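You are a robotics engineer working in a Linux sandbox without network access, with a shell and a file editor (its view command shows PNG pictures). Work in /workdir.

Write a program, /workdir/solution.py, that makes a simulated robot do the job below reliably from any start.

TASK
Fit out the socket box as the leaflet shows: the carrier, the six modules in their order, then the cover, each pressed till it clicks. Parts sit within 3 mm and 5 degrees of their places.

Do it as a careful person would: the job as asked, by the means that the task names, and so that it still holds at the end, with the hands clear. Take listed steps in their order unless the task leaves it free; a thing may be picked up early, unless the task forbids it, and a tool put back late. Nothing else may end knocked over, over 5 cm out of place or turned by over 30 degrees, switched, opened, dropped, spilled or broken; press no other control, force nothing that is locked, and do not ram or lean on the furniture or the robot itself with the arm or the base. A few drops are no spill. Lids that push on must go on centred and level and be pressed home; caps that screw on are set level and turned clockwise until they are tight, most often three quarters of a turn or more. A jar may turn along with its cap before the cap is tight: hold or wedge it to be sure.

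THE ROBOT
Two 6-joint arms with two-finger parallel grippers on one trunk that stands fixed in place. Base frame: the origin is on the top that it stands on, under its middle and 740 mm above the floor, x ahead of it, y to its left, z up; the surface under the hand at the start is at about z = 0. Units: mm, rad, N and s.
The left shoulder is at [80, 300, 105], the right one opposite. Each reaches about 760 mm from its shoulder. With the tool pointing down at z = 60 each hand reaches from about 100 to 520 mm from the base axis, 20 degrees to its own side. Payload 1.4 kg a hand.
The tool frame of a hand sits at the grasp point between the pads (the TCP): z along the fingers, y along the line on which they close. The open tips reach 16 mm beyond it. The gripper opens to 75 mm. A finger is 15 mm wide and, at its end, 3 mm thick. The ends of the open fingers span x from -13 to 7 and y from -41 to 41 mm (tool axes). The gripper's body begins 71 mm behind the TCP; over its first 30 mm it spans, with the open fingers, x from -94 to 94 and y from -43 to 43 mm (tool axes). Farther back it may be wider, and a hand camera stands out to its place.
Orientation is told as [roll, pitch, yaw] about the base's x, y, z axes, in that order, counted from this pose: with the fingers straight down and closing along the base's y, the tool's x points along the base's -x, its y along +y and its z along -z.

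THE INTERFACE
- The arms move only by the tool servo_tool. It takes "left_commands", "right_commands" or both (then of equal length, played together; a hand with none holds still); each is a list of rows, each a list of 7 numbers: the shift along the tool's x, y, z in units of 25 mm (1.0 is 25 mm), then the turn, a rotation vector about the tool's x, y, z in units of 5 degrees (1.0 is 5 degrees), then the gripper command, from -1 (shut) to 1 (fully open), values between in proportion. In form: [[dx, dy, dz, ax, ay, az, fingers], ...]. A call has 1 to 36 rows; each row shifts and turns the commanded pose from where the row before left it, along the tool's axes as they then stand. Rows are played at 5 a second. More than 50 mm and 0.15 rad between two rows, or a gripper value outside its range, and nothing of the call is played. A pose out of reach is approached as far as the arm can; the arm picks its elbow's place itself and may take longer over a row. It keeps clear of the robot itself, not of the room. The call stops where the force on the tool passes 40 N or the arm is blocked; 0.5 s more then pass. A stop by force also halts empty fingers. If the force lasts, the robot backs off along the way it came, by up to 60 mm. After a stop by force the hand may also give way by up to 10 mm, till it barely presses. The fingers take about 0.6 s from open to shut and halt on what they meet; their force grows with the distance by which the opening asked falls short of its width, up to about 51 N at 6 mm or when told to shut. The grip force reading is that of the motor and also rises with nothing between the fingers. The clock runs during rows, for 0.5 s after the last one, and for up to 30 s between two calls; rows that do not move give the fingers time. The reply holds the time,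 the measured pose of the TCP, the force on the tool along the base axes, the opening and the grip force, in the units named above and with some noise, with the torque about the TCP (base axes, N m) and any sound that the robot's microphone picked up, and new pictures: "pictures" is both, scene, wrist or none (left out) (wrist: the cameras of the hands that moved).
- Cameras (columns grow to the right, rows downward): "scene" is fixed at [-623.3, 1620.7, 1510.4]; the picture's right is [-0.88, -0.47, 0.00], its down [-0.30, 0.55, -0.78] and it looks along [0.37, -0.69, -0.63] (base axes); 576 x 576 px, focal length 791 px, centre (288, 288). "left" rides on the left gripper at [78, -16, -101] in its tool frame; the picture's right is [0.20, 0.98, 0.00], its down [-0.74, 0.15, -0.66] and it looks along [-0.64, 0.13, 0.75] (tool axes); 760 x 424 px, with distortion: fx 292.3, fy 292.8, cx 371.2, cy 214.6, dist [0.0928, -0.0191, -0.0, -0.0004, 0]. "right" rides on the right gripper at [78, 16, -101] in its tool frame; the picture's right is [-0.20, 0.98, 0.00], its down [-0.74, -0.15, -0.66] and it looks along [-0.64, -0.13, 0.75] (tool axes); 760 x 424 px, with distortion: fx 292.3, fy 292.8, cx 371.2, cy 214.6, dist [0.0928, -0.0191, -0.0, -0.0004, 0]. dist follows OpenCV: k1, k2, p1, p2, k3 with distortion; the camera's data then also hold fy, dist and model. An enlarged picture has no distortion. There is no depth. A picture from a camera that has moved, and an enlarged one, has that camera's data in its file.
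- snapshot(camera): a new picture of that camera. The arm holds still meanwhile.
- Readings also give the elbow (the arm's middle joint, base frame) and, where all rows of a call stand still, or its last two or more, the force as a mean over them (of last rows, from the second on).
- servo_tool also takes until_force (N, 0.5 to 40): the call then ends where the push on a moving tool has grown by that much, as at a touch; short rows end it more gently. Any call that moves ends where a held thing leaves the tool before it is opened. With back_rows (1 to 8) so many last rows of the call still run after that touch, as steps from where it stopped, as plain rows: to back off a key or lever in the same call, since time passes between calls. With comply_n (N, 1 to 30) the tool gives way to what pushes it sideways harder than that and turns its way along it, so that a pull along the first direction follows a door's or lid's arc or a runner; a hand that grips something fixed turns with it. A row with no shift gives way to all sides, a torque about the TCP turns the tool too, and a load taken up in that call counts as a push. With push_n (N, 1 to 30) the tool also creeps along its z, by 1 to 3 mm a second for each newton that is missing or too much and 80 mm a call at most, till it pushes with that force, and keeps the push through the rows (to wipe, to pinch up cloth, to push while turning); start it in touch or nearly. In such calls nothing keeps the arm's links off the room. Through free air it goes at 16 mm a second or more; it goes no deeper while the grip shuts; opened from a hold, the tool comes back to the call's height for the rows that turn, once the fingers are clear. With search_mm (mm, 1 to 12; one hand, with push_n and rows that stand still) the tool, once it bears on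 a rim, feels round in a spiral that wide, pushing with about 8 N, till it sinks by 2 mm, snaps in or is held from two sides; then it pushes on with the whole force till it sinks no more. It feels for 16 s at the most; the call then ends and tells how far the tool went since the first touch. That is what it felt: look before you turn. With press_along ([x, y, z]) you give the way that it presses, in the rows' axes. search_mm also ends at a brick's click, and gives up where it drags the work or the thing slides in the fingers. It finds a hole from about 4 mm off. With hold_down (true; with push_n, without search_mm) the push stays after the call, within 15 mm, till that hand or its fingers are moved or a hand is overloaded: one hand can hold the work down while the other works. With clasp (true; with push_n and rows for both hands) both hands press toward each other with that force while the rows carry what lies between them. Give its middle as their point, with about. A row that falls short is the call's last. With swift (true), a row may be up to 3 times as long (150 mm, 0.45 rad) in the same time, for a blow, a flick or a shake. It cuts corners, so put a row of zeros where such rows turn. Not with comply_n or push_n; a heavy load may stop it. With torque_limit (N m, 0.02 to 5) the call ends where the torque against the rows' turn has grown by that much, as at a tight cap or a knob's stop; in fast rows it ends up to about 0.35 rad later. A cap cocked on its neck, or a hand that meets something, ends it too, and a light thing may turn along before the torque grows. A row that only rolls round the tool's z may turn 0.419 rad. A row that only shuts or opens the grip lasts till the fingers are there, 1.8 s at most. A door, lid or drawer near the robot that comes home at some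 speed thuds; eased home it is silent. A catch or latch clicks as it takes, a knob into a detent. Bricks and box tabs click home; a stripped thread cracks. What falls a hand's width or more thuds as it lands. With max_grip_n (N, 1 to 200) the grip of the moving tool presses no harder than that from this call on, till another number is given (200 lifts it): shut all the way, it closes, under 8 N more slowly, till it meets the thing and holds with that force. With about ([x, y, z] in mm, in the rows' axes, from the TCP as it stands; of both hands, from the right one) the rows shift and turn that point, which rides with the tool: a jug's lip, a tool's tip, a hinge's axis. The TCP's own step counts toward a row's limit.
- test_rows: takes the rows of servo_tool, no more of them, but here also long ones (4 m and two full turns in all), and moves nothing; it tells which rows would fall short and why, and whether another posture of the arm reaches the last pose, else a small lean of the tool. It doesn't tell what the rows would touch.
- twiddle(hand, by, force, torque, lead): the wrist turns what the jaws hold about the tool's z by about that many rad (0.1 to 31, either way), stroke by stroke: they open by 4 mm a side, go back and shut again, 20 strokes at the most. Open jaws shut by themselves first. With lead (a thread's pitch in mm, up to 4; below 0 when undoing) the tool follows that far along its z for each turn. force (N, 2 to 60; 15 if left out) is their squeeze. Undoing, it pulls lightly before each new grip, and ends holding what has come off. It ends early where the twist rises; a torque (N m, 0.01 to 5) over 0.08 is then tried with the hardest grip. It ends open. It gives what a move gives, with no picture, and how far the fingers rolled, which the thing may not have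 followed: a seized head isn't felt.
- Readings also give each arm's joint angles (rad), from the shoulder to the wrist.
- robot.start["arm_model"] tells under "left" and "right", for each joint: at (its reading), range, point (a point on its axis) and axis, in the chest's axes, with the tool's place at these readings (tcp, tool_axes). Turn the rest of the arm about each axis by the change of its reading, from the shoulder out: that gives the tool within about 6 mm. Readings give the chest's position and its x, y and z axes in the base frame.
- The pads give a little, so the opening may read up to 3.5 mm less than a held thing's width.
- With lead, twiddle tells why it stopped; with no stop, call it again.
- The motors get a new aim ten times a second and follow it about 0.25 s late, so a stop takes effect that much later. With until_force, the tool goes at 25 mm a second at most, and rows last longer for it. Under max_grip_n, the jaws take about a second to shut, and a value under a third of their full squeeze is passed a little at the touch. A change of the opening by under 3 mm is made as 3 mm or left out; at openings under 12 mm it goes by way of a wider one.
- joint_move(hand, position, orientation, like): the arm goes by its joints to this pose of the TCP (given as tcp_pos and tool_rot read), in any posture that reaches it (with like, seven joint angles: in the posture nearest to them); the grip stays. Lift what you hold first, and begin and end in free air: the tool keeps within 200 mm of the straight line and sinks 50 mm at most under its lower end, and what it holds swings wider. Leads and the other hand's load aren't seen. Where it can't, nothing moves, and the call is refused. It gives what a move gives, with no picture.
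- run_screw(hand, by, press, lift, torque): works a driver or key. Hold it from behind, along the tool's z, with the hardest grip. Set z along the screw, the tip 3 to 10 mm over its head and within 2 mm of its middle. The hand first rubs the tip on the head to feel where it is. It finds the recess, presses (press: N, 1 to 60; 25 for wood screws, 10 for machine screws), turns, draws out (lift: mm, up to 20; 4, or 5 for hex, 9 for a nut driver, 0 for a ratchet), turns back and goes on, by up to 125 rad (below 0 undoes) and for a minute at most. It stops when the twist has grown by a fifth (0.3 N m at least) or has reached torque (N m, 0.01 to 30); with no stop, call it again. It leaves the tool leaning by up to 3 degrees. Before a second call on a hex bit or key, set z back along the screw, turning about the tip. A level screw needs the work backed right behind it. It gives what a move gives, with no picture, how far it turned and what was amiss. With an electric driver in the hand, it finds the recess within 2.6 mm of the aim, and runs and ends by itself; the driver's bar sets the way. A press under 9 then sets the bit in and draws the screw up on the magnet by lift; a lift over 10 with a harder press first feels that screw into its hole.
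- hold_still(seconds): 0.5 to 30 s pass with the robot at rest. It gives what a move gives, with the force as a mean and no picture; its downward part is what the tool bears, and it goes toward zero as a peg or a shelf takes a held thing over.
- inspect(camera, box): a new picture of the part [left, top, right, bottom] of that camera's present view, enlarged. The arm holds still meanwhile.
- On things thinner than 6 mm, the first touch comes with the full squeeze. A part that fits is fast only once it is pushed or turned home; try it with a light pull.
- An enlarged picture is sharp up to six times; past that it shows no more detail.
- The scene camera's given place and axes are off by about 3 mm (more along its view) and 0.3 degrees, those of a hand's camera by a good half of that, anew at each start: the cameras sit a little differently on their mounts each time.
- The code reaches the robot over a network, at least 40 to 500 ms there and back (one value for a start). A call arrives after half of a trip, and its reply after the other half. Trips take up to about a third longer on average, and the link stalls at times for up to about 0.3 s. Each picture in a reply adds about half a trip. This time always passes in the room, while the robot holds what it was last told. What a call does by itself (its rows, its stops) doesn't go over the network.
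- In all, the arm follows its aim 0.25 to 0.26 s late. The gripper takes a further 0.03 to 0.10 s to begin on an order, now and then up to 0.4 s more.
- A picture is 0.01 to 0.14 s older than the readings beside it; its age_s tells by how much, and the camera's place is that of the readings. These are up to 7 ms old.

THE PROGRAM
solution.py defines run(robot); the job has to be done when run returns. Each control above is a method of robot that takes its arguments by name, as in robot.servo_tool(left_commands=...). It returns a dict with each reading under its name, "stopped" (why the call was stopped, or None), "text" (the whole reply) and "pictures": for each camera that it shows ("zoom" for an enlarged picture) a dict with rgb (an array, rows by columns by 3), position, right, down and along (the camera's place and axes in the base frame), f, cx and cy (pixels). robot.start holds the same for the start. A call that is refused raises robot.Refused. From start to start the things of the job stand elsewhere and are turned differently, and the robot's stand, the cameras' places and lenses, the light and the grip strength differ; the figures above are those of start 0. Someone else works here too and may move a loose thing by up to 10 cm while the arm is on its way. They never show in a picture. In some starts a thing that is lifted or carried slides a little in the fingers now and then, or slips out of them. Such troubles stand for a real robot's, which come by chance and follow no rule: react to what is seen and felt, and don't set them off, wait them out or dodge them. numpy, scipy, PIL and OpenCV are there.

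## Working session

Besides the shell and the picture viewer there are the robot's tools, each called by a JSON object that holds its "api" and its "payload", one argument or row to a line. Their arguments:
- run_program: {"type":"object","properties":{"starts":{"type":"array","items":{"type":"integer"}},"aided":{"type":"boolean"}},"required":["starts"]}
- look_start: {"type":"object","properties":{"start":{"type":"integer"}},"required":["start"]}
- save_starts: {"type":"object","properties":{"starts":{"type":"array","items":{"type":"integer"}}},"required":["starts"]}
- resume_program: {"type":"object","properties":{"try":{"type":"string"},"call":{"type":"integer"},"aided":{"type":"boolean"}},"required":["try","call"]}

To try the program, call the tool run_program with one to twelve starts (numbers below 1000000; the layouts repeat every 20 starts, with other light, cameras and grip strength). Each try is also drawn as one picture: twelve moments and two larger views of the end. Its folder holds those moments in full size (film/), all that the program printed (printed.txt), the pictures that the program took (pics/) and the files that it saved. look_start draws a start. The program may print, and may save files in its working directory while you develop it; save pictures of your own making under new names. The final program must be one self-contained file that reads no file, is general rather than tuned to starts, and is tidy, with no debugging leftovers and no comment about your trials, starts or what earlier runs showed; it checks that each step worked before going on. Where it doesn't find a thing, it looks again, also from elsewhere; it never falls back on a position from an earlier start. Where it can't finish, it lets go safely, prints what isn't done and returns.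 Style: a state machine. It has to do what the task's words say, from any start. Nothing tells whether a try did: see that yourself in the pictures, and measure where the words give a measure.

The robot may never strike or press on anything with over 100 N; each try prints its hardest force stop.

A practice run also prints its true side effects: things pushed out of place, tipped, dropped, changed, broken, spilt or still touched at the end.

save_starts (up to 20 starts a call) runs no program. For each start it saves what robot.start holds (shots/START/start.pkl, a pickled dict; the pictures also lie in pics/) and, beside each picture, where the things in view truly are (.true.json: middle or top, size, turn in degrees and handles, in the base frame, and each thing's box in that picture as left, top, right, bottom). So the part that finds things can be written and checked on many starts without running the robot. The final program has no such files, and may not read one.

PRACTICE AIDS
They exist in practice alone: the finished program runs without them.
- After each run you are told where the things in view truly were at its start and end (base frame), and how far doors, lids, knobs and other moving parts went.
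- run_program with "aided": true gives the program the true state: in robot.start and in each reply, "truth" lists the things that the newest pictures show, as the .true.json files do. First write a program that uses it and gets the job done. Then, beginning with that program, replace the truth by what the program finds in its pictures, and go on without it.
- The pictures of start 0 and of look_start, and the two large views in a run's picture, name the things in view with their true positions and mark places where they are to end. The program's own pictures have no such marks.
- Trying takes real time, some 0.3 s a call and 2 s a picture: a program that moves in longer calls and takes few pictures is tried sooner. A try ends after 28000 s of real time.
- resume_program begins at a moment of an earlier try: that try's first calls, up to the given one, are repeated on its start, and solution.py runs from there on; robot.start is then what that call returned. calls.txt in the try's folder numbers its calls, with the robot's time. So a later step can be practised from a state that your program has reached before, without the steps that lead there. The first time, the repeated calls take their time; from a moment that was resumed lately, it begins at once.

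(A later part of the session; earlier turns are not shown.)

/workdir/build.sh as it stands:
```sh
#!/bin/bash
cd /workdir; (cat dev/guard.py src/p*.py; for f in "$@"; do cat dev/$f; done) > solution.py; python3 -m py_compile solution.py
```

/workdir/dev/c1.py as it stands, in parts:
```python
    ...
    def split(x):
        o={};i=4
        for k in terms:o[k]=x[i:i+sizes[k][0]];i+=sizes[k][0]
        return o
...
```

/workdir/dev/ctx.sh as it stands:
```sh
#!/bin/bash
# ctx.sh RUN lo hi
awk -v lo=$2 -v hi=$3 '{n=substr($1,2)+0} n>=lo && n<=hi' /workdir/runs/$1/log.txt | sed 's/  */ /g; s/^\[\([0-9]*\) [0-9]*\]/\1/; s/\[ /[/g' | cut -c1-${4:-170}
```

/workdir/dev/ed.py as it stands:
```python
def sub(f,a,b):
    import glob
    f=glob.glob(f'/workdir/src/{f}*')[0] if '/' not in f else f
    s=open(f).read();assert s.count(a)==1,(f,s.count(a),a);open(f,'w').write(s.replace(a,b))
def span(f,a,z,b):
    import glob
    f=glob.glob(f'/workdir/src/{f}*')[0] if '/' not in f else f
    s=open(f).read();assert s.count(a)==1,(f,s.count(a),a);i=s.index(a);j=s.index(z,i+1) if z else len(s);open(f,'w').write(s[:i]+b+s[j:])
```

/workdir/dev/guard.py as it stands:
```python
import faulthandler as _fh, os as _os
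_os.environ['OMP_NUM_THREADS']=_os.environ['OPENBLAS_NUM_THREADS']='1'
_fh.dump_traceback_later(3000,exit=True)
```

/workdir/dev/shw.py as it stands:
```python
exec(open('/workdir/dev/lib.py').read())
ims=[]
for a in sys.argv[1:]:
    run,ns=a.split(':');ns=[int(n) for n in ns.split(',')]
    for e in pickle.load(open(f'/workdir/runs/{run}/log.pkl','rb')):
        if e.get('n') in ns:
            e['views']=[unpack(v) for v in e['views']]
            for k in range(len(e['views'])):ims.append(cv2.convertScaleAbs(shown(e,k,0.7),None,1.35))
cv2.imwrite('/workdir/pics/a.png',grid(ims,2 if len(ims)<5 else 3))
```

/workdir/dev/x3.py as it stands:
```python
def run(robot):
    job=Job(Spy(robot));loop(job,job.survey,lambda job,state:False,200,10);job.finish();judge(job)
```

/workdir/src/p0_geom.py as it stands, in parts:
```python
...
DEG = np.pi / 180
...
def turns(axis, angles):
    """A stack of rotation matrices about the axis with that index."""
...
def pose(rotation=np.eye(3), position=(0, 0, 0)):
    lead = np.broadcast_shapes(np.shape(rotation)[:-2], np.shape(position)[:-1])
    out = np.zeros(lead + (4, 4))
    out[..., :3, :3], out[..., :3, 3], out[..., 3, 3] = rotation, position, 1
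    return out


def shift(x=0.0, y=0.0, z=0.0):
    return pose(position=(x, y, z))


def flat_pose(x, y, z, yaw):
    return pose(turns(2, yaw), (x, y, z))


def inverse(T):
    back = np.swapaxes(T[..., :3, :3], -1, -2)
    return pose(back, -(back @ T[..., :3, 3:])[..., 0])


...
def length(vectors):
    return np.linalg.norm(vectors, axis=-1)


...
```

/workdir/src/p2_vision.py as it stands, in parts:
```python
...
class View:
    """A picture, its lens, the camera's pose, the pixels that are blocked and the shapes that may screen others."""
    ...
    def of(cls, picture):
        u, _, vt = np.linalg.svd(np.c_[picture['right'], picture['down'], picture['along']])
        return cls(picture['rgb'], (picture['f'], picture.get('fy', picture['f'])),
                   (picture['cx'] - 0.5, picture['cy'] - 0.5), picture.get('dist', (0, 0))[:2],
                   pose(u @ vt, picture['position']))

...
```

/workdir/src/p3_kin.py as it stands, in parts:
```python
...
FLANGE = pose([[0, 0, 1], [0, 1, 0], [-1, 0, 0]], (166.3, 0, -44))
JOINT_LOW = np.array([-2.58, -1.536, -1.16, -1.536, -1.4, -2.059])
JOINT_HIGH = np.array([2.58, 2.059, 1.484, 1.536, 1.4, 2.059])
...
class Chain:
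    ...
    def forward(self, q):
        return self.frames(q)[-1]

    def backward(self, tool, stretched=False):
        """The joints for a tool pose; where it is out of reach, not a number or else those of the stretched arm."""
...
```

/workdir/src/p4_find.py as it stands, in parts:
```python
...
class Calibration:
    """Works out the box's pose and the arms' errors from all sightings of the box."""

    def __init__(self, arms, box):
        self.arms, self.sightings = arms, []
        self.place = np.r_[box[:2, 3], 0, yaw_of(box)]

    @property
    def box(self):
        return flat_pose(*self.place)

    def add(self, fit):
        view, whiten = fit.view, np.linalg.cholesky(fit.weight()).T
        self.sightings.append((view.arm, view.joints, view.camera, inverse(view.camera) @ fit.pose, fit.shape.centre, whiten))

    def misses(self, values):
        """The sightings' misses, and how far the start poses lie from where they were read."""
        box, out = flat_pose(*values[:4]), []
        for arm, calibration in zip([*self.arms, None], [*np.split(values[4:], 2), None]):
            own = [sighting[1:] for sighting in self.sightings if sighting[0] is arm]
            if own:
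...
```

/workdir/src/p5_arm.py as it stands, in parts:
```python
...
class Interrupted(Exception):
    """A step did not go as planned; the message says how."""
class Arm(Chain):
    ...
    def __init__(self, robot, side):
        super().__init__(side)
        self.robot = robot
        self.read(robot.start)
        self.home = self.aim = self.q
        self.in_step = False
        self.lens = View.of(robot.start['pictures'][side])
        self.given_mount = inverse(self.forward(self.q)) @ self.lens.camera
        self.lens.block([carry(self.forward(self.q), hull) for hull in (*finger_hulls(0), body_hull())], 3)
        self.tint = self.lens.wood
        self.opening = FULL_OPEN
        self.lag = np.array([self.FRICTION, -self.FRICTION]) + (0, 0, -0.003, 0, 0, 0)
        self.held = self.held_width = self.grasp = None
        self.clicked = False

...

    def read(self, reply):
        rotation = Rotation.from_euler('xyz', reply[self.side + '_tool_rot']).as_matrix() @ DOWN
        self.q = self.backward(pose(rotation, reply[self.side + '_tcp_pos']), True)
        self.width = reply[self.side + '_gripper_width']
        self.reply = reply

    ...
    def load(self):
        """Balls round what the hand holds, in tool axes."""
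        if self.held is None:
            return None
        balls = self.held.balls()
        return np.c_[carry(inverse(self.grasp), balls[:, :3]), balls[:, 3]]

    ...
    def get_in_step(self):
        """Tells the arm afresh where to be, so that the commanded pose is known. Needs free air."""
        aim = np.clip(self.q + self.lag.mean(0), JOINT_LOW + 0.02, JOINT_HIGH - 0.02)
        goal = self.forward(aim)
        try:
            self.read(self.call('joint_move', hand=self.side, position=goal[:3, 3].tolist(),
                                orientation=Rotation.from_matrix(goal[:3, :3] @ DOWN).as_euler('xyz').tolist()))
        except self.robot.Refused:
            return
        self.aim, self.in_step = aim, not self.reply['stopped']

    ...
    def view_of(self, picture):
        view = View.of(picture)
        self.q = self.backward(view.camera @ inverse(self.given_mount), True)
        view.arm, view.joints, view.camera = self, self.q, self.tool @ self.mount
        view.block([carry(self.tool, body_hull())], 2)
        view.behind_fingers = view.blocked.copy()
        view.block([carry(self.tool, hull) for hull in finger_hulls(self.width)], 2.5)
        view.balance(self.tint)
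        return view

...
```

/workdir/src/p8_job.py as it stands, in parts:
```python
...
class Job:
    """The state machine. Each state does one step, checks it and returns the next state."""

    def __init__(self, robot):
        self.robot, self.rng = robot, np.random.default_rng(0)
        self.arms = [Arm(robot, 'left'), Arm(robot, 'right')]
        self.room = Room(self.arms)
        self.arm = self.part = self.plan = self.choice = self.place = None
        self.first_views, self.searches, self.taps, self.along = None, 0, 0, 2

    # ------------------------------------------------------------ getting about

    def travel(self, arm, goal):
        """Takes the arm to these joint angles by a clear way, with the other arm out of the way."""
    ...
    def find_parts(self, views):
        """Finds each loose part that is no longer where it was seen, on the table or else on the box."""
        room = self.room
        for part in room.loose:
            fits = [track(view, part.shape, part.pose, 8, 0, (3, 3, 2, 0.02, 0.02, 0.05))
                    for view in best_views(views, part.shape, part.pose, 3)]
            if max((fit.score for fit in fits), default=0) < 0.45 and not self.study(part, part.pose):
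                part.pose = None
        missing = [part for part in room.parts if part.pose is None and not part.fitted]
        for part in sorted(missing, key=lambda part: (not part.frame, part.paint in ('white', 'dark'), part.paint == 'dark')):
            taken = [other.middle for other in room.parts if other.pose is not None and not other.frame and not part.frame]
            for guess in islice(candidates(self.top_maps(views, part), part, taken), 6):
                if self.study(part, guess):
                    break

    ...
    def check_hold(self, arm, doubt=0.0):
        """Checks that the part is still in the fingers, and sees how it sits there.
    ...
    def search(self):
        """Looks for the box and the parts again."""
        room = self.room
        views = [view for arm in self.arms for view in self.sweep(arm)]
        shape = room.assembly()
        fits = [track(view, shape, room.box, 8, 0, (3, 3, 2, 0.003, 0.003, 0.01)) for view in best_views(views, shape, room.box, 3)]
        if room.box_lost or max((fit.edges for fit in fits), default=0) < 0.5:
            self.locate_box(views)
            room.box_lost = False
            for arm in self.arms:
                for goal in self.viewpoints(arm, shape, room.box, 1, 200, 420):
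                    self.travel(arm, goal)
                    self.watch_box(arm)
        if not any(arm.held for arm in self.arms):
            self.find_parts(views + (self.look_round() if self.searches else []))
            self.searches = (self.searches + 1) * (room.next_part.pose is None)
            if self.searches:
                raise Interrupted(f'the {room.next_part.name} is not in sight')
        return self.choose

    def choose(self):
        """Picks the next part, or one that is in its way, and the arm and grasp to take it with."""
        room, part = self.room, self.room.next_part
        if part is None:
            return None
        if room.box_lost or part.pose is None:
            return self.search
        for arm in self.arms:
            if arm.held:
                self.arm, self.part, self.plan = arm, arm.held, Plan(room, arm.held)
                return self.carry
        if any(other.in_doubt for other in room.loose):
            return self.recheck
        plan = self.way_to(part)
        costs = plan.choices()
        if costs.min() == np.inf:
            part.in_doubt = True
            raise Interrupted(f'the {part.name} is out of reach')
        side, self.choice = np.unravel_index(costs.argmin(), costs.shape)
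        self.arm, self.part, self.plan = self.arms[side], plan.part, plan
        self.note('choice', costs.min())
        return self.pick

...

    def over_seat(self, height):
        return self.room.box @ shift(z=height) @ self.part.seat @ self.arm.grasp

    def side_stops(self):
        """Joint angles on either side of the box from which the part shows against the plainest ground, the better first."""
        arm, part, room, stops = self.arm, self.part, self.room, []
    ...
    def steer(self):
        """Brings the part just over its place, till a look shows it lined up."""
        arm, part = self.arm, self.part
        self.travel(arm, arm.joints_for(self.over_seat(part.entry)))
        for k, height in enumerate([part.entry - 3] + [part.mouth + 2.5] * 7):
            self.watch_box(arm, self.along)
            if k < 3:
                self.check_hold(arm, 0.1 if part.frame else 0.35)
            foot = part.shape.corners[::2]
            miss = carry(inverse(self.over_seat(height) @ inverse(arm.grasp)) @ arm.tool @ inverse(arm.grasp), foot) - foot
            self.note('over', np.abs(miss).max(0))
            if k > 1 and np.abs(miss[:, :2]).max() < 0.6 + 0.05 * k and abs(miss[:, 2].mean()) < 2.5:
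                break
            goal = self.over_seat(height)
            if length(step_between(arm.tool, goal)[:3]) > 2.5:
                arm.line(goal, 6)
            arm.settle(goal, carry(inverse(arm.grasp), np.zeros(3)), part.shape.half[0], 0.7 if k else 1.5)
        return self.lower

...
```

```bash
cd /workdir; cat > /tmp/e.py <<'E'
exec(open('/workdir/dev/ed.py').read())
sub('p3','''JOINT_LOW =''','''CAMERA = pose(turns(1, -41.05 * DEG) @ turns(2, 90 * DEG), (79.3, 0, -101.05))
JOINT_LOW =''')
sub('p5','''        self.read(robot.start)
        self.home = self.aim = self.q
        self.in_step = False
        self.lens = View.of(robot.start['pictures'][side])
        self.given_mount = inverse(self.forward(self.q)) @ self.lens.camera
''','''        self.lens = View.of(robot.start['pictures'][side])
        self.given_mount = flat_pose(0, 0, 0, -self.sign * 11.72 * DEG) @ CAMERA
        self.bias = (self.lens.camera @ inverse(self.given_mount))[:3, 3] - robot.start[side + '_tcp_pos']
        self.read(robot.start)
        self.home = self.aim = self.q
        self.in_step = False
''')
sub('p5','''    def read(self, reply):
''','''    def read(self, reply):
        """Takes in the readings; the bias makes them agree with the places given for the camera."""
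''')
sub('p5',"reply[self.side + '_tcp_pos']), True)","reply[self.side + '_tcp_pos'] + self.bias), True)")
sub('p5',"position=goal[:3, 3].tolist(),","position=(goal[:3, 3] - self.bias).tolist(),")
sub('p5','''        self.q = self.backward(view.camera @ inverse(self.given_mount), True)
''','''        tool = view.camera @ inverse(self.given_mount)
        self.bias += 0.08 * np.clip((tool - self.forward(self.q))[:3, 3], -1, 1)
        self.q = self.backward(tool, True)
''')
E
python3 /tmp/e.py; python3 dev/shw.py 024_start42:679,682,685,688,689,703; dev/ctx.sh 024_start42 530 570 190 | cut -c1-170
```

```text
530 lowered False [1.6 2. 7.4 -0. 0.2 0.2] F [-0.2, -0.1, 7.6] w 44.1
530 == press blue dimmer
531 pushed 8 False [2.2 2.4 4.3 0. -0.2 0. ] F [-1.2, -1.5, 13.0] w 44.1
532 TEXT None heard: snap
532 pushed 14 True [2.9 2.8 -2.9 0.8 -0.5 0.2] F [0.4, 0.5, 16.7] w 44.1
533 lowered True [1.6 2.6 -0.6 0.6 -0.1 0.1] F [0.7, -2.7, 1.1] w 44.1
535 == verify blue dimmer
536 == choose 
536 CHOICE red socket right cost 0.6 lean 0 tool tilt 1 seat 0.44214265153478016
536 == pick 
539 watch red 0.70 [0.1 -0.5 -0. -0.2 0.9 -0.2] [0.1 0.6 0.4] tilt 2/0 yaw -1
542 watch red 0.77 [1. 0.9 -0.5 0.2 -1. 0.4] [-0.2 1.9 -0.2] tilt 1/0 yaw -0
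550 down [0.6 -0.1 1.9]
551 grip 44.3 44.5
553 hold red 0.74 0.29 [-1.1 1.7 0.3 -0.1 0.9 -0.5] inhand [2.1 2. 24.1] [-0.1 57.3 -0.1]
553 == carry 
553 == approach 
555 box red 0.72 [0.7 -0.2 -0.3 0.2 -0. 0.1] 
556 hold red 0.73 0.67 [-0.2 0. 0.2 0.1 -1.4 0. ] inhand [2.3 2. 24. ] [-0.1 57.3 -0.2]
556 == steer 
558 box red 0.70 [-0.9 -0.3 -0.5 -0.1 0. -0.3] 
559 hold red 0.62 0.62 [-0. 0. 0.1 -0. -0. -0. ] inhand [2.3 2. 23.9] [-0.1 57.3 -0.2]
559 over [0.7 3.6 2.6] [-0.7 -3.5 45.6 -0.1 0.1 0.1] F [-0.9, -7.3, -3.0] w 44.3
561 box red 0.70 [-1. 0.5 0.4 0. -0. -0.1] 
562 hold red 0.52 0.52 [-0. 0. 0.1 -0.1 -0.1 -0. ] inhand [2.3 2. 23.9] [-0.1 57.3 -0.2]
562 over [0.5 2.6 14.3] [-0.4 -2.6 41.3 0.1 0. 0.1] F [1.5, 4.6, 3.0] w 44.3
569 box red 0.66 [-0.9 0.6 0.3 -0. 0. -0.1] 
570 hold red 0.58 0.40 [6. 0.1 -3.7 0.3 -23. 0.1] inhand [-3.8 2.1 27.7] [-0.1 57.3 -0.5]
570 over [14.8 2.5 12. ] [13. -2.5 23.7 0.3 -22.9 0.1] F [-1.3, 0.1, -3.0] w 44.3
```

View /workdir/pics/a.png

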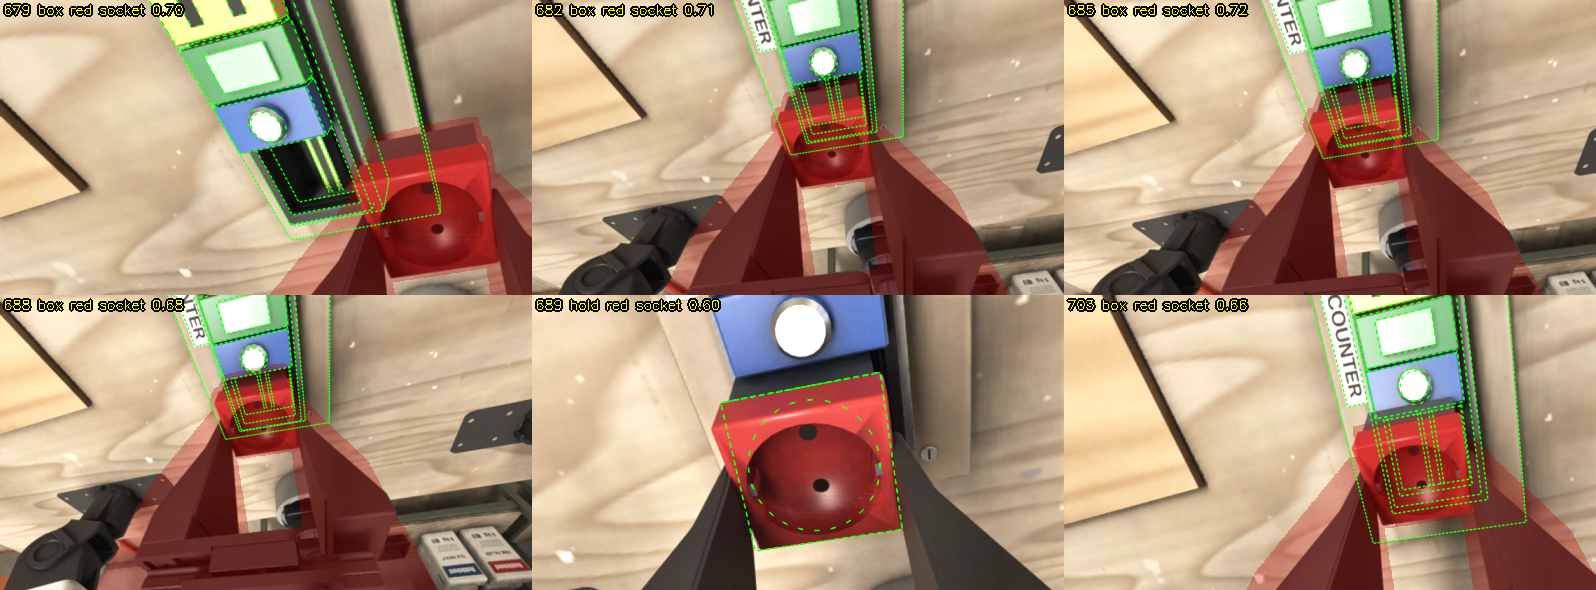

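```bash
cd /workdir; sed -n 80,125p dev/lib.py; cat dev/shw.py; grep -hE " hold " runs/02[0-4]*/log.txt | python3 -c "
import sys,re
n=0
for l in sys.stdin:
    v=[float(x) for x in re.findall(r'-?\d+\.\d*',l)]
    n+=1
print(n)"; for f in runs/02[24]*/log.txt; do awk -v f=$f '/== /{st=$4} / hold /{l=$0; gsub(/[\[\]]/," ",l); split(l,a," "); if ((st=="steer"||st=="approach"||st=="set_down") && (a[11]>4||a[11]<-4)) print substr(f,6,11),st,$0}' $f; done | cut -c1-150
```

```text
    L=[e for e in pickle.load(open(f'/workdir/runs/{run}/log.pkl','rb')) if tags is None or e['tag'] in tags]
    for e in L:e['views']=[unpack(v) for v in e.get('views',[])]
    return L
PARTS={p.name:p for p in parts_in_order()}
K6=np.array([1,1,1,57.3,57.3,57.3])
def assembly(fitted):
    r=Room([None,None])
    for p,f in zip(r.parts,fitted):p.fitted=f
    return r.assembly()
def shown(e,k=0,sc=1,raw=False):
    v=e['views'][k];m=assembly(e['fitted']) if e['tag']=='box' else PARTS[e['part']].shape
    im=bgr(v,sc)
    if not raw:
        b=cv2.resize(v.blocked,im.shape[1::-1])>0;im[b]=im[b]*.7+np.array([0,0,40])
        if e['P'] is not None:draw(v,m,e['P'],sc,im)
    return label(im,f"{e['n']} {e['tag']} {e['part']} {e['m']:.2f}")
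sys.modules['sol']=sys.modules['__main__']
def ck(run,n):
    job=pickle.load(open(f'/workdir/runs/{run}/ck{n}.pkl','rb'))[0]
    for p in job.room.parts:
        for k,v in dict(in_doubt=False,failed_grasps=[],moves=0).items():p.__dict__.setdefault(k,v)
    return job
def alllog(runs,tags,f=lambda e:True):
    out=[]
    for r in runs:
        for d in sorted(glob.glob(f'/workdir/runs/{r}*')):
            if not os.path.exists(d+'/log.pkl'):continue
            for e in pickle.load(open(d+'/log.pkl','rb')):
                if e['tag'] in tags and f(e):e['run']=d.split('/')[-1];e['packed']=e.pop('views',[]);out.append(e)
    return out
def opened(e):e=dict(e);e['views']=[unpack(v) for v in e['packed']];return e
exec(open('/workdir/dev/lib.py').read())
ims=[]
for a in sys.argv[1:]:
    run,ns=a.split(':');ns=[int(n) for n in ns.split(',')]
    for e in pickle.load(open(f'/workdir/runs/{run}/log.pkl','rb')):
        if e.get('n') in ns:
            e['views']=[unpack(v) for v in e['views']]
            for k in range(len(e['views'])):ims.append(cv2.convertScaleAbs(shown(e,k,0.7),None,1.35))
cv2.imwrite('/workdir/pics/a.png',grid(ims,2 if len(ims)<5 else 3))
1858
022_start34 steer [496 65] hold red 0.65 0.40 [  6.7  -0.1  -4.2   0.3 -24.3  -0.1] inhand [-3.5  1.3 29.2] [-0.2 57.3 -0.3]
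022_start34 set_down [580 68] hold red 0.74 0.67 [-4.3  0.   6.3  0.3 24.2  0.1] inhand [ 3.   1.3 25.3] [ 0.1 57.3 -0.6]
024_start40 set_down [249 54] hold black 0.82 0.84 [-1.7  0.2 -2.5  0.4  7.1  0.2] inhand [-7.4  0.5 22.3] [ -0.1 -57.3  -0.1]
024_start40 set_down [320 60] hold yellow 0.77 0.70 [-0.2 -0.1  0.3 -0.1 -4.2 -0.6] inhand [11.6  0.4 21. ] [-0.4 57.3  0.4]
024_start41 set_down [244 57] hold black 0.85 0.80 [-2.5  0.7 -1.8  0.5  6.9  0.3] inhand [-7.8  0.7 22.5] [  0.1 -57.3  -0.6]
024_start41 set_down [439 74] hold blue 0.63 0.47 [ 3.2 -0.2 -1.  -0.6 -8.5 -0.6] inhand [-3.8  1.2 20.4] [  0.5 -57.3  -0.6]
024_start42 steer [570 84] hold red 0.58 0.40 [  6.    0.1  -3.7   0.3 -23.    0.1] inhand [-3.8  2.1 27.7] [-0.1 57.3 -0.5]
024_start42 set_down [657 88] hold red 0.72 0.64 [-4.  -0.1  5.6  0.2 23.1  0.2] inhand [ 2.1  2.  24.1] [ 0.3 57.3 -0.6]
024_start42 steer [689 92] hold red 0.60 0.40 [  6.7  -0.1  -4.1  -0.2 -24.5  -0.1] inhand [-7.3  1.8 28.1] [-0.2 57.3  0.1]
024_start42 set_down [776 97] hold red 0.74 0.63 [-4.3  0.1  6.3  0.5 24.3  0.4] inhand [-0.8  2.  24.2] [ 0.2 57.3 -0.4]
024_start42 steer [810 100] hold red 0.59 0.40 [  6.5  -0.1  -4.   -0.1 -23.9  -0. ] inhand [-6.4  1.7 29.3] [-0.  57.3  0.2]
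024_start42 set_down [897 104] hold red 0.73 0.64 [-4.2  0.1  6.1  0.4 24.   0.3] inhand [-0.1  1.9 25.5] [ 0.2 57.3 -0.2]
024_start42 steer [933 108] hold red 0.60 0.40 [  6.5  -0.2  -4.   -0.3 -24.2  -0.2] inhand [-7.1  1.8 28.1] [-0.2 57.3  0.3]
024_start42 approach [1021 112] hold red 0.74 0.62 [-4.3  0.1  6.2  0.2 24.   0.1] inhand [-0.6  1.9 24.2] [-0.2 57.3 -0.1]
024_start42 steer [1033 114] hold red 0.60 0.43 [  6.4  -0.1  -3.9  -0.2 -24.   -0.1] inhand [-7.1  1.8 28.1] [-0.2 57.3  0.2]
024_start42 approach [1121 117] hold red 0.74 0.61 [-4.2  0.1  6.2  0.2 23.8  0.1] inhand [-0.7  1.9 24.2] [-0.2 57.3 -0.1]
024_start42 steer [1131 119] hold red 0.61 0.40 [  6.4  -0.1  -3.9  -0.1 -23.8  -0. ] inhand [-7.1  1.8 28. ] [-0.2 57.3  0.1]
024_start42 approach [1219 123] hold red 0.74 0.60 [-4.2  0.   6.1  0.1 23.6  0.1] inhand [-0.8  1.9 24.2] [-0.2 57.3 -0. ]
024_start42 steer [1230 125] hold red 0.60 0.39 [  6.2  -0.1  -3.8  -0.1 -23.7  -0. ] inhand [-7.1  1.8 27.9] [-0.2 57.3  0.2]
024_start42 approach [1318 129] hold red 0.75 0.62 [-4.2  0.1  6.   0.2 23.5  0.1] inhand [-0.8  1.9 24.2] [-0.1 57.3 -0.1]
024_start42 steer [1330 131] hold red 0.61 0.42 [  6.2  -0.1  -3.7  -0.1 -23.5  -0.1] inhand [-7.1  1.8 27.8] [-0.2 57.3  0.1]
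024_start42 approach [1418 135] hold red 0.74 0.61 [-4.1  0.1  5.9 -0.2 23.4 -0.1] inhand [-0.9  1.9 24.1] [-0.4 57.3  0.2]
024_start42 steer [1430 136] hold red 0.62 0.40 [  6.1  -0.   -3.7   0.2 -23.4   0.1] inhand [-7.1  1.8 27.7] [-0.2 57.3  0.1]
024_start42 approach [1518 140] hold red 0.75 0.61 [-4.   0.1  5.8 -0.2 23.  -0.1] inhand [-1.   1.9 24.1] [-0.3 57.3  0.2]
024_start42 steer [1533 142] hold red 0.51 0.41 [  2.1   0.4  -1.    1.  -16.    0.3] inhand [-3.2  2.3 25.1] [-0.1 57.3 -0.7]
024_start43 set_down [323 73] hold yellow 0.45 0.36 [ 2.6  0.2 -1.7  0.2 -5.3  0.3] inhand [-8.1  1.2 25.1] [  0.  -57.3   1.5]
024_start46 set_down [431 75] hold green 0.65 0.69 [-2.1 -0.5 -2.2 -0.   8.2  0. ] inhand [-8.4  1.  25.6] [ -0.3 -57.3  -0.9]
024_start47 set_down [452 77] hold green 0.74 0.71 [-1.4  0.8 -2.   0.5  5.6  0. ] inhand [-6.8  0.9 25.6] [  0.2 -57.3  -0.5]
024_start49 set_down [1102 118] hold blue 0.73 0.47 [  4.    0.5  -1.8   0.7 -13.3  -0. ] inhand [-3.   1.7 22.7] [  0.  -57.3   0.1]
```

```bash
cd /workdir; cat > /tmp/e.py <<'E'
exec(open('/workdir/dev/ed.py').read())
sub('p8','''            if k < 3:
                self.check_hold(arm, 0.1 if part.frame else 0.35)
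''','''            if part.frame and k < 3:
                self.check_hold(arm, 0.1)
''')
sub('p8','''    def over_seat(self, height):
        return self.room.box @ shift(z=height) @ self.part.seat @ self.arm.grasp
''','''    def over_seat(self, height):
        """The tool's pose with the part that high over its seat; once it has jammed, a little to a new side each time."""
        aside = self.ASIDES[self.part.jams % len(self.ASIDES)]
        return self.room.box @ shift(*aside, height) @ self.part.seat @ self.arm.grasp
''')
sub('p8','''returns the next state."""

''','''returns the next state."""

    ASIDES = [(0, 0), (0, 0), (1.3, 0), (-1.3, 0), (0, 1.5), (0, -1.5), (2.5, 0), (-2.5, 0)]

''')
E
python3 /tmp/e.py; ./build.sh hooks.py x3.py; dev/ctx.sh 024_start38 280 300 170; dev/ctx.sh 024_start38 485 508 170;  dev/ctx.sh 024_start47 325 372 170; dev/ctx.sh 024_start47 410 434 170
```

```text
284 TEXT None right hand out of reach, approached as far as the arm can: row 2 (row 2: the arm would meet the robot's body; short by 3.0 mm and 0.017 rad)
294 down [1. -11.6 -4.1]
294 INTERRUPTED the fingers did not get round the black rocker
294 == recover 
295 == choose 
295 CHOICE black rocker right cost 8.9 lean 50 tool tilt 36 seat inf
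295 == pick 
297 watch black 0.42 [-0.2 -12.1 -1.9 11.5 0.5 -2.5] [0.4 -9. -1.1] tilt 86/85 yaw -16
297 INTERRUPTED the black rocker is not as it was
297 == recover 
298 == choose 
298 == recheck 
487 watch yellow 0.78 [0.2 -0.2 2.7 -4. 0.3 0.3] [-1.7 1.4 -0.5] tilt 86/86 yaw -1
488 == choose 
488 CHOICE yellow charger right cost 11.0 lean 70 tool tilt 16 seat inf
488 == pick 
490 watch yellow 0.73 [0.4 0.8 1.3 0.5 -0.4 0.8] [-0.8 0.1 -0.9] tilt 86/85 yaw 10
493 watch yellow 0.72 [0.2 0.2 -0.1 -0.2 -0.8 0.6] [-0.7 0.2 -1.1] tilt 85/85 yaw 15
500 down [-0. 0.6 1.4]
501 grip 0.0 44.5
501 INTERRUPTED the fingers did not close on the yellow charger
501 == recover 
502 == choose 
502 CHOICE yellow charger right cost 12.0 lean 60 tool tilt 25 seat inf
502 == pick 
506 watch yellow 0.09 [0. -2.1 -0.3 -4.9 0.4 0.5] [5.2 -26.7 -1.2] tilt 85/85 yaw 60
506 INTERRUPTED the yellow charger is not as it was
506 == recover 
507 == choose 
507 == recheck 
326 watch yellow 0.71 [-0.9 -0.2 -4.7 -0.4 -0.6 -10.2] [0.6 -0. 9.1] tilt 4/0 yaw 0
326 == choose 
326 CHOICE yellow charger right cost 0.6 lean 10 tool tilt 14 seat 0.37503067832018566
326 == pick 
330 watch yellow 0.77 [-1. 0.7 -7.4 -1. 4.7 -0.3] [1.2 0.7 1.6] tilt 0/0 yaw 0
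333 watch yellow 0.78 [0.1 -0. -0.3 -0.1 0.3 -0.1] [1.2 0.6 1.3] tilt 1/0 yaw 0
348 down [-2.6 -1.4 -3.9]
348 INTERRUPTED the fingers did not get round the yellow charger
348 == recover 
349 == choose 
349 CHOICE yellow charger right cost 1.0 lean 0 tool tilt 1 seat 0.8098685879274483
349 == pick 
351 watch yellow 0.75 [0.4 -0. 0.6 0.1 -0.7 0.4] [0.3 0.2 1.9] tilt 0/0 yaw 0
354 watch yellow 0.73 [0.5 0.2 -1.1 -0.1 -0.1 -0.2] [0.7 -0.2 0.8] tilt 0/0 yaw 0
369 down [-4.9 -0.1 -5.8]
369 INTERRUPTED the fingers did not get round the yellow charger
369 == recover 
370 == choose 
370 CHOICE yellow charger right cost 1.2 lean 0 tool tilt 0 seat 0.8098685879274508
370 == pick 
372 watch yellow 0.78 [-0.3 0.2 1.2 -0.2 -0.4 -0.5] [0.8 0.2 2.1] tilt 0/0 yaw -0
410 == verify yellow charger
411 == choose 
411 CHOICE green pilot light right cost 7.1 lean 40 tool tilt 45 seat inf
411 == pick 
414 watch green 0.55 [0.9 0.8 -1.2 0.2 0.6 -0.1] [0.1 -0.8 2.6] tilt 86/85 yaw 4
417 watch green 0.78 [0.5 -0.3 -0.1 -0.1 0.2 -0.2] [0.4 -0.8 2.1] tilt 86/85 yaw 1
432 down [-1.1 -0.6 -4.9]
432 INTERRUPTED the fingers did not get round the green pilot light
432 == recover 
433 == choose 
433 CHOICE green pilot light right cost 8.6 lean 50 tool tilt 36 seat inf
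433 == pick 
```

```bash
cd /workdir; dev/ctx.sh 024_start38 255 284 190; dev/ctx.sh 024_start47 290 327 170; python3 dev/shw.py 024_start38:490,493,506 024_start47:326,333,351,354,417
```

```text
256 hold black 0.74 0.71 [-0. 0.1 0.1 0.2 -0.9 1. ] inhand [1.3 0.2 12.4] [1.6 -0.4 57.3]
262 watch black 0.74 [2.6 0.2 -0.4 -0.5 1.3 1.7] [0.5 -1. -0.5] tilt 87/85 yaw -45
262 == choose 
262 CHOICE black rocker right cost 8.0 lean 40 tool tilt 47 seat inf
262 == pick 
265 watch black 0.84 [0.3 -0.7 -1.1 0.1 -0.6 3.9] [1.6 -0.3 -0.8] tilt 86/85 yaw 5
268 watch black 0.81 [0.3 -0.2 0. 0. -0.3 0.1] [1.5 -0.1 -1.1] tilt 86/85 yaw 6
271 TEXT None right hand out of reach, approached as far as the arm can: row 1 (row 1: the arm would meet the robot's body; short by 3.0 mm and 0.017 rad)
284 TEXT None right hand out of reach, approached as far as the arm can: row 2 (row 2: the arm would meet the robot's body; short by 3.0 mm and 0.017 rad)
290 box black 0.61 [0.5 0.5 -0.1 0. 0. 0.1] 
290 over [0.8 0.1 0.3] [-0.8 -0.1 27.2 0.1 -0. 0. ] F [3.6, -6.7, 2.8] w 43.9
293 box black 0.60 [0.3 -0. 0.1 -0. -0. 0. ] 
293 over [0.6 0. 0.4] [-0.6 -0. 27.3 0. -0.1 0. ] F [3.1, -5.8, 1.0] w 43.9
293 == lower 
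294 lowered False [0.2 -0.6 8.5 -0.4 -0.5 -0.1] F [1.4, -3.0, 4.1] w 43.9
294 == press black rocker
295 pushed 8 False [-0.3 -0.4 4.1 -0.1 -0.5 -0.2] F [0.2, 0.6, 10.1] w 43.9
296 TEXT None heard: snap
296 pushed 14 True [0. 0.5 -4.2 0.6 0.1 -0.2] F [0.5, 0.9, 16.2] w 43.9
297 lowered True [0. -0.5 -2.1 0.3 -0. -0.2] F [0.0, -2.2, 3.2] w 43.9
299 == verify black rocker
300 == choose 
300 CHOICE yellow charger right cost 7.6 lean 40 tool tilt 46 seat inf
300 == pick 
305 watch yellow 0.50 [1.1 -0.8 0.5 -0.4 -0.3 -0. ] [0.5 0.7 1.8] tilt 86/85 yaw 9
308 watch yellow 0.76 [0.1 -0.5 1.4 -2.9 -0.2 -0.8] [0.1 2.1 1.8] tilt 86/85 yaw -2
314 down [-0.4 -0.4 1.6]
315 grip 44.3 44.5
317 hold yellow 0.84 0.49 [-0.7 -1.7 -1.3 1.6 1.6 0.3] inhand [-7.3 0.9 22.4] [-0.4 -57.3 1.5]
317 == carry 
317 carry inf 6.054419340148887
317 == set_down 
320 hold yellow 0.82 0.72 [1.6 0.3 -1.7 0.5 -3.5 -0. ] inhand [-7.2 0.6 24.7] [-0.3 -57.3 2. ]
326 watch yellow 0.71 [-0.9 -0.2 -4.7 -0.4 -0.6 -10.2] [0.6 -0. 9.1] tilt 4/0 yaw 0
326 == choose 
326 CHOICE yellow charger right cost 0.6 lean 10 tool tilt 14 seat 0.37503067832018566
326 == pick 
```

View /workdir/pics/a.png

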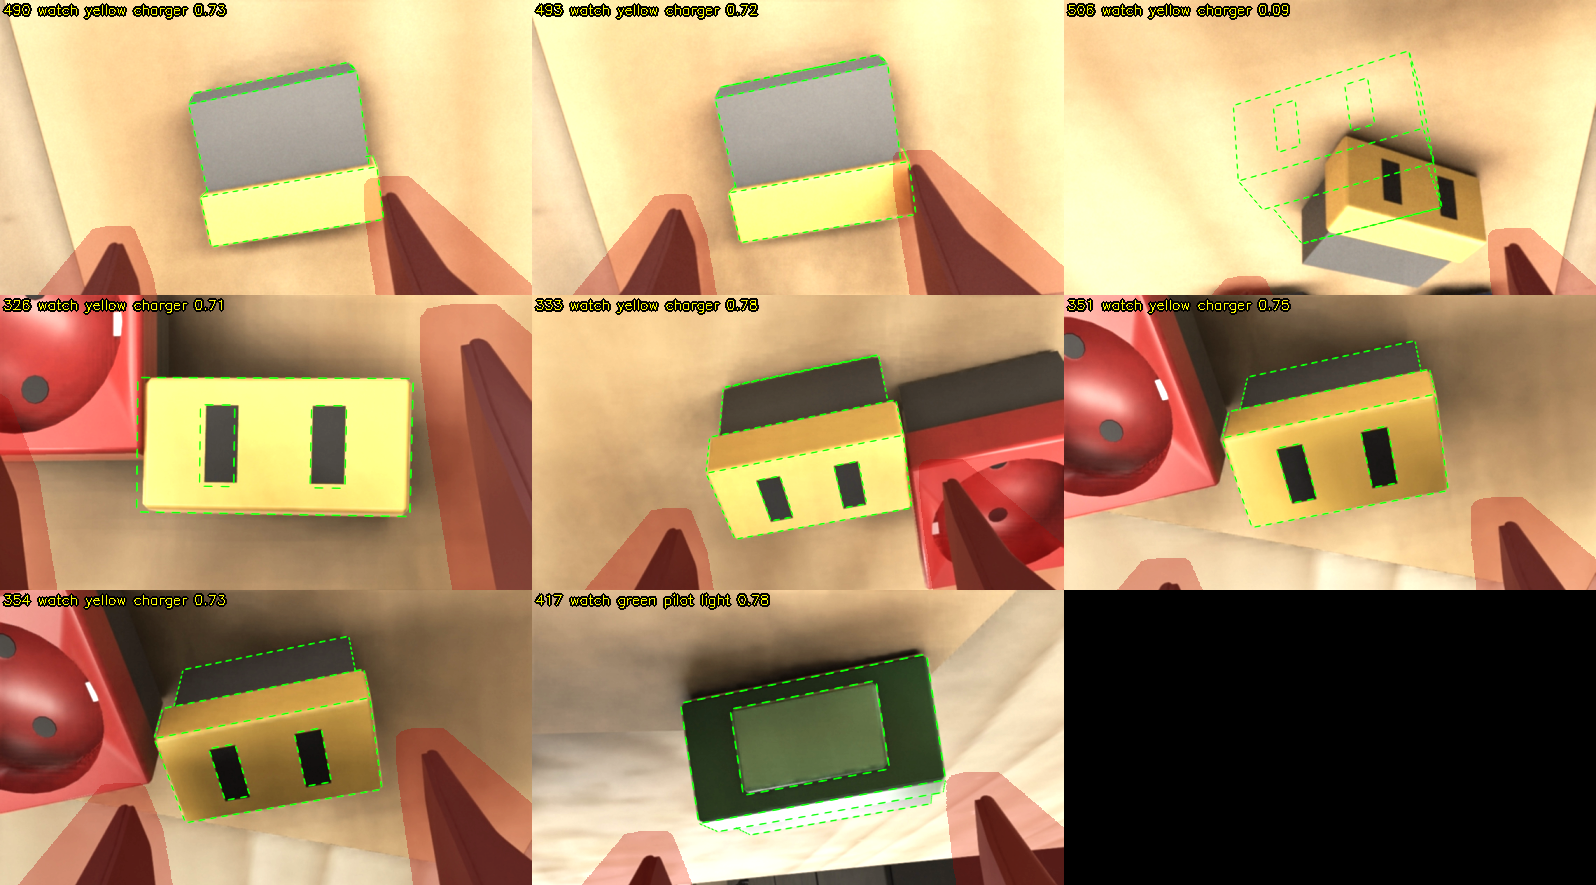

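```bash
cd /workdir; cat > /tmp/a.py <<'E'
exec(open('/workdir/dev/lib.py').read())
for d in sorted(glob.glob('/workdir/runs/02[0124]_*')):
    if not os.path.exists(d+'/log.pkl'):continue
    L=[e for e in pickle.load(open(d+'/log.pkl','rb')) if e.get('truth')]
    last={};handled=set();prev=None
    for e in L:
        if e['tag']=='hold':handled.add(e['part'].split()[0])
        for k,t in e['truth'].items():
            c=np.array(t['centre'])
            if k in last and k not in handled and length((c-last[k][0])[:2])>15:print(d[14:],k,last[k][1],'->',e.get('n'),(c-last[k][0]),'dyaw',t['yaw']-last[k][2],'now at',e['tag'],e.get('part'))
            if k not in last or (c!=last[k][0]).any() or e.get('part','').startswith(k) :last[k]=(c,e.get('n'),t['yaw'])
E
python3 /tmp/a.py
```

```text
020_start4 white 43 -> 114 [-64.  11.   0.] dyaw 2.0 now at study white socket
021_start11 grille 86 -> 92 [-112.    0.    0.] dyaw 0.0 now at study carrier
021_start11 grille 92 -> 123 [56.  0.  0.] dyaw 0.0 now at watch carrier
021_start11 grille 123 -> 504 [-28.   0.   0.] dyaw 0.0 now at hold yellow charger
021_start11 grille 504 -> 510 [84.  0.  0.] dyaw 0.0 now at watch yellow charger
021_start11 grille 510 -> 516 [-84.   0.   0.] dyaw 0.0 now at watch yellow charger
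021_start11 clamp 86 -> 596 [32.  0.  0.] dyaw 0.0 now at watch green pilot light
021_start11 grille 516 -> 596 [84.  0.  0.] dyaw 0.0 now at watch green pilot light
021_start11 grille 596 -> 650 [28.  0.  0.] dyaw 0.0 now at hold blue dimmer
021_start11 grille 650 -> 656 [-28.   0.   0.] dyaw 0.0 now at watch blue dimmer
021_start11 grille 656 -> 662 [56.  0.  0.] dyaw 0.0 now at watch blue dimmer
021_start11 grille 662 -> 787 [-112.    0.    0.] dyaw 0.0 now at hold red socket
021_start11 grille 787 -> 793 [112.   0.   0.] dyaw 0.0 now at watch red socket
021_start11 grille 793 -> 799 [-140.    0.    0.] dyaw 0.0 now at watch red socket
021_start11 clamp 596 -> 840 [-32.   0.   0.] dyaw 0.0 now at watch cover
021_start11 grille 799 -> 840 [56.  0.  0.] dyaw 0.0 now at watch cover
021_start11 grille 840 -> 843 [-28.   0.   0.] dyaw 0.0 now at watch cover
021_start11 grille 843 -> 849 [28.  0.  0.] dyaw 0.0 now at hold cover
021_start16 red 43 -> 110 [ 78. -61.   0.] dyaw -1.0 now at study red socket
021_start19 carrier 53 -> 92 [-52.  14.  -7.] dyaw -14.0 now at study carrier
021_start19 carrier 92 -> 97 [-25.   8.  -1.] dyaw -1.0 now at study carrier
022_start18 yellow 43 -> 97 [82. 10.  0.] dyaw 5.0 now at study yellow charger
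022_start33 carrier 125 -> 128 [-22. -56.   0.] dyaw 0.0 now at watch carrier
024_start38 yellow 493 -> 506 [-8. 27.  0.] dyaw -39.0 now at watch yellow charger
024_start43 white 43 -> 114 [-67. -60.  -7.] dyaw -18.0 now at study white socket
024_start46 yellow 96 -> 302 [ 33. -52.  -7.] dyaw 266.0 now at watch yellow charger
024_start47 red 43 -> 110 [ 4. 68.  0.] dyaw -7.0 now at study red socket
```

```bash
cd /workdir; grep -E "study|missing|== search" runs/024_start47/log.txt | cut -c1-120;  grep -E "study|missing|== search" runs/024_start46/log.txt | cut -c1-120; dev/ctx.sh 024_start46 290 304 150
```

```text
[87 19] study cover 0.82  [ 1.  -0.6  1.2] tilt 4/5 yaw -0
[91 24] study carrier 0.73  [0.4 0.  0. ] tilt 0/0 yaw -0
[98 26] study yellow 0.71  [ 0.1 -0.3  2.9] tilt 86/85 yaw 10
[102 28] study green 0.69  [ 0.4 -0.6  3.6] tilt 85/85 yaw 4
[106 30] study blue 0.69  [ 1.1 -0.1  3.3] tilt 85/85 yaw 3
[110 32] study red 0.36  [ -2.7 -67.6   3. ] tilt 0/0 yaw 8
[115 37] study red 0.09  [-10.4 -25.7   5. ] tilt 61/0 yaw 89
[119 38] study red 0.20  [-16.  -13.   40.9] tilt 6/0 yaw -88
[124 39] study red 0.22  [-126.3  265.6   30.5] tilt 173/0 yaw -38
[128 40] study red 0.07  [-72.1 -55.6  52.7] tilt 60/0 yaw 50
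[133 41] study red 0.15  [-142.2  223.9   62. ] tilt 66/0 yaw -43
[137 44] study white 0.63  [ 0.6 -2.8  2.3] tilt 15/16 yaw -1
[142 47] study black 0.69  [ 1.7 -0.1  0.7] tilt 101/102 yaw 1
[142 53] missing ['red socket']
[561 87] == search 
[604 91] study red 0.70  [ 1.1 -0.8  2.1] tilt 1/0 yaw -0
[86 19] study cover 0.82  [1.7 4.3 0.7] tilt 1/0 yaw -1
[90 24] study carrier 0.78  [1.4 2.8 1.4] tilt 0/0 yaw 0
[96 26] study yellow 0.65  [ 0.8  0.3 -0.1] tilt 94/94 yaw -2
[100 28] study green 0.74  [ 0.1  2.6 -0.9] tilt 87/85 yaw -4
[106 31] study blue 0.68  [-1.4  1.3  0.9] tilt 107/107 yaw -1
[113 32] study red 0.71  [1.1 1.8 0.4] tilt 0/0 yaw -1
[117 35] study white 0.63  [ 2.7 -0.4  0.2] tilt 2/0 yaw -1
[121 38] study black 0.75  [ 1.3  1.6 -0.3] tilt 85/85 yaw 5
[121 44] missing []
[307 61] study yellow 0.10  [-28.   33.2  14.1] tilt 98/85 yaw -83
[307 61] == search 
[349 64] study yellow 0.75  [0.9 0.5 0.7] tilt 85/85 yaw -9
290 hold black 0.74 0.74 [-0.6 -0.1 0. -0.4 2.5 -0.3] inhand [2.5 0.2 25.9] [-0. 57.3 0.3]
290 over [0.2 0.2 0.7] [-0.2 0.2 26.4 0.1 0.2 -0. ] F [3.7, -1.1, 3.0] w 44.0
290 == lower 
291 lowered False [1.1 -0.1 6.4 0.1 -0.3 0. ] F [3.0, -1.5, 10.9] w 44.0
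291 == press black rocker
292 pushed 8 False [0.6 0.3 5. 0.1 -0.1 0. ] F [0.2, -0.9, 15.4] w 44.0
293 TEXT None heard: snap
293 pushed 14 True [0.4 0.5 -1.7 0.1 0.1 0. ] F [1.2, -0.4, 16.8] w 44.0
294 lowered True [1.1 0.3 -1. 0.1 -0.1 0.1] F [0.3, -0.1, 0.9] w 44.0
296 == verify black rocker
297 == choose 
297 CHOICE yellow charger right cost 10.0 lean 60 tool tilt 36 seat inf
297 == pick 
302 watch yellow 0.09 [-2.6 -11. 11.7 -17.5 3.9 -2.7] [-28. 36.6 6.1] tilt 93/85 yaw -69
302 INTERRUPTED the yellow charger is not as it was
302 == recover 
303 == choose 
303 == recheck 
```

```bash
cd /workdir; cat > /tmp/e.py <<'E'
exec(open('/workdir/dev/ed.py').read())
sub('p8','''        if room.box_lost or part.pose is None:
            return self.search
''','''        if room.box_lost:
            return self.search
''')
sub('p8','''            return self.recheck
''','''            return self.recheck
        if part.pose is None or room.missing and self.searches < 2:
            return self.search
''')
sub('p8','''            self.searches = (self.searches + 1) * (room.next_part.pose is None)
            if self.searches:
                raise Interrupted(f'the {room.next_part.name} is not in sight')
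''','''            self.searches = self.searches + 1 if room.missing else 0
            if room.missing:
                raise Interrupted(f'the {room.missing[0].name} is not in sight')
''')
sub('p8','''        missing = [part for part in room.parts if part.pose is None and not part.fitted]
        for part in sorted(missing,''','''        for part in sorted(room.missing,''')
sub('p6','''    @property
    def next_part''','''    @property
    def missing(self):
        return [part for part in self.parts if part.pose is None]

    @property
    def next_part''')
E
python3 /tmp/e.py; ./build.sh hooks.py x3.py
```

```text
(no output)
```

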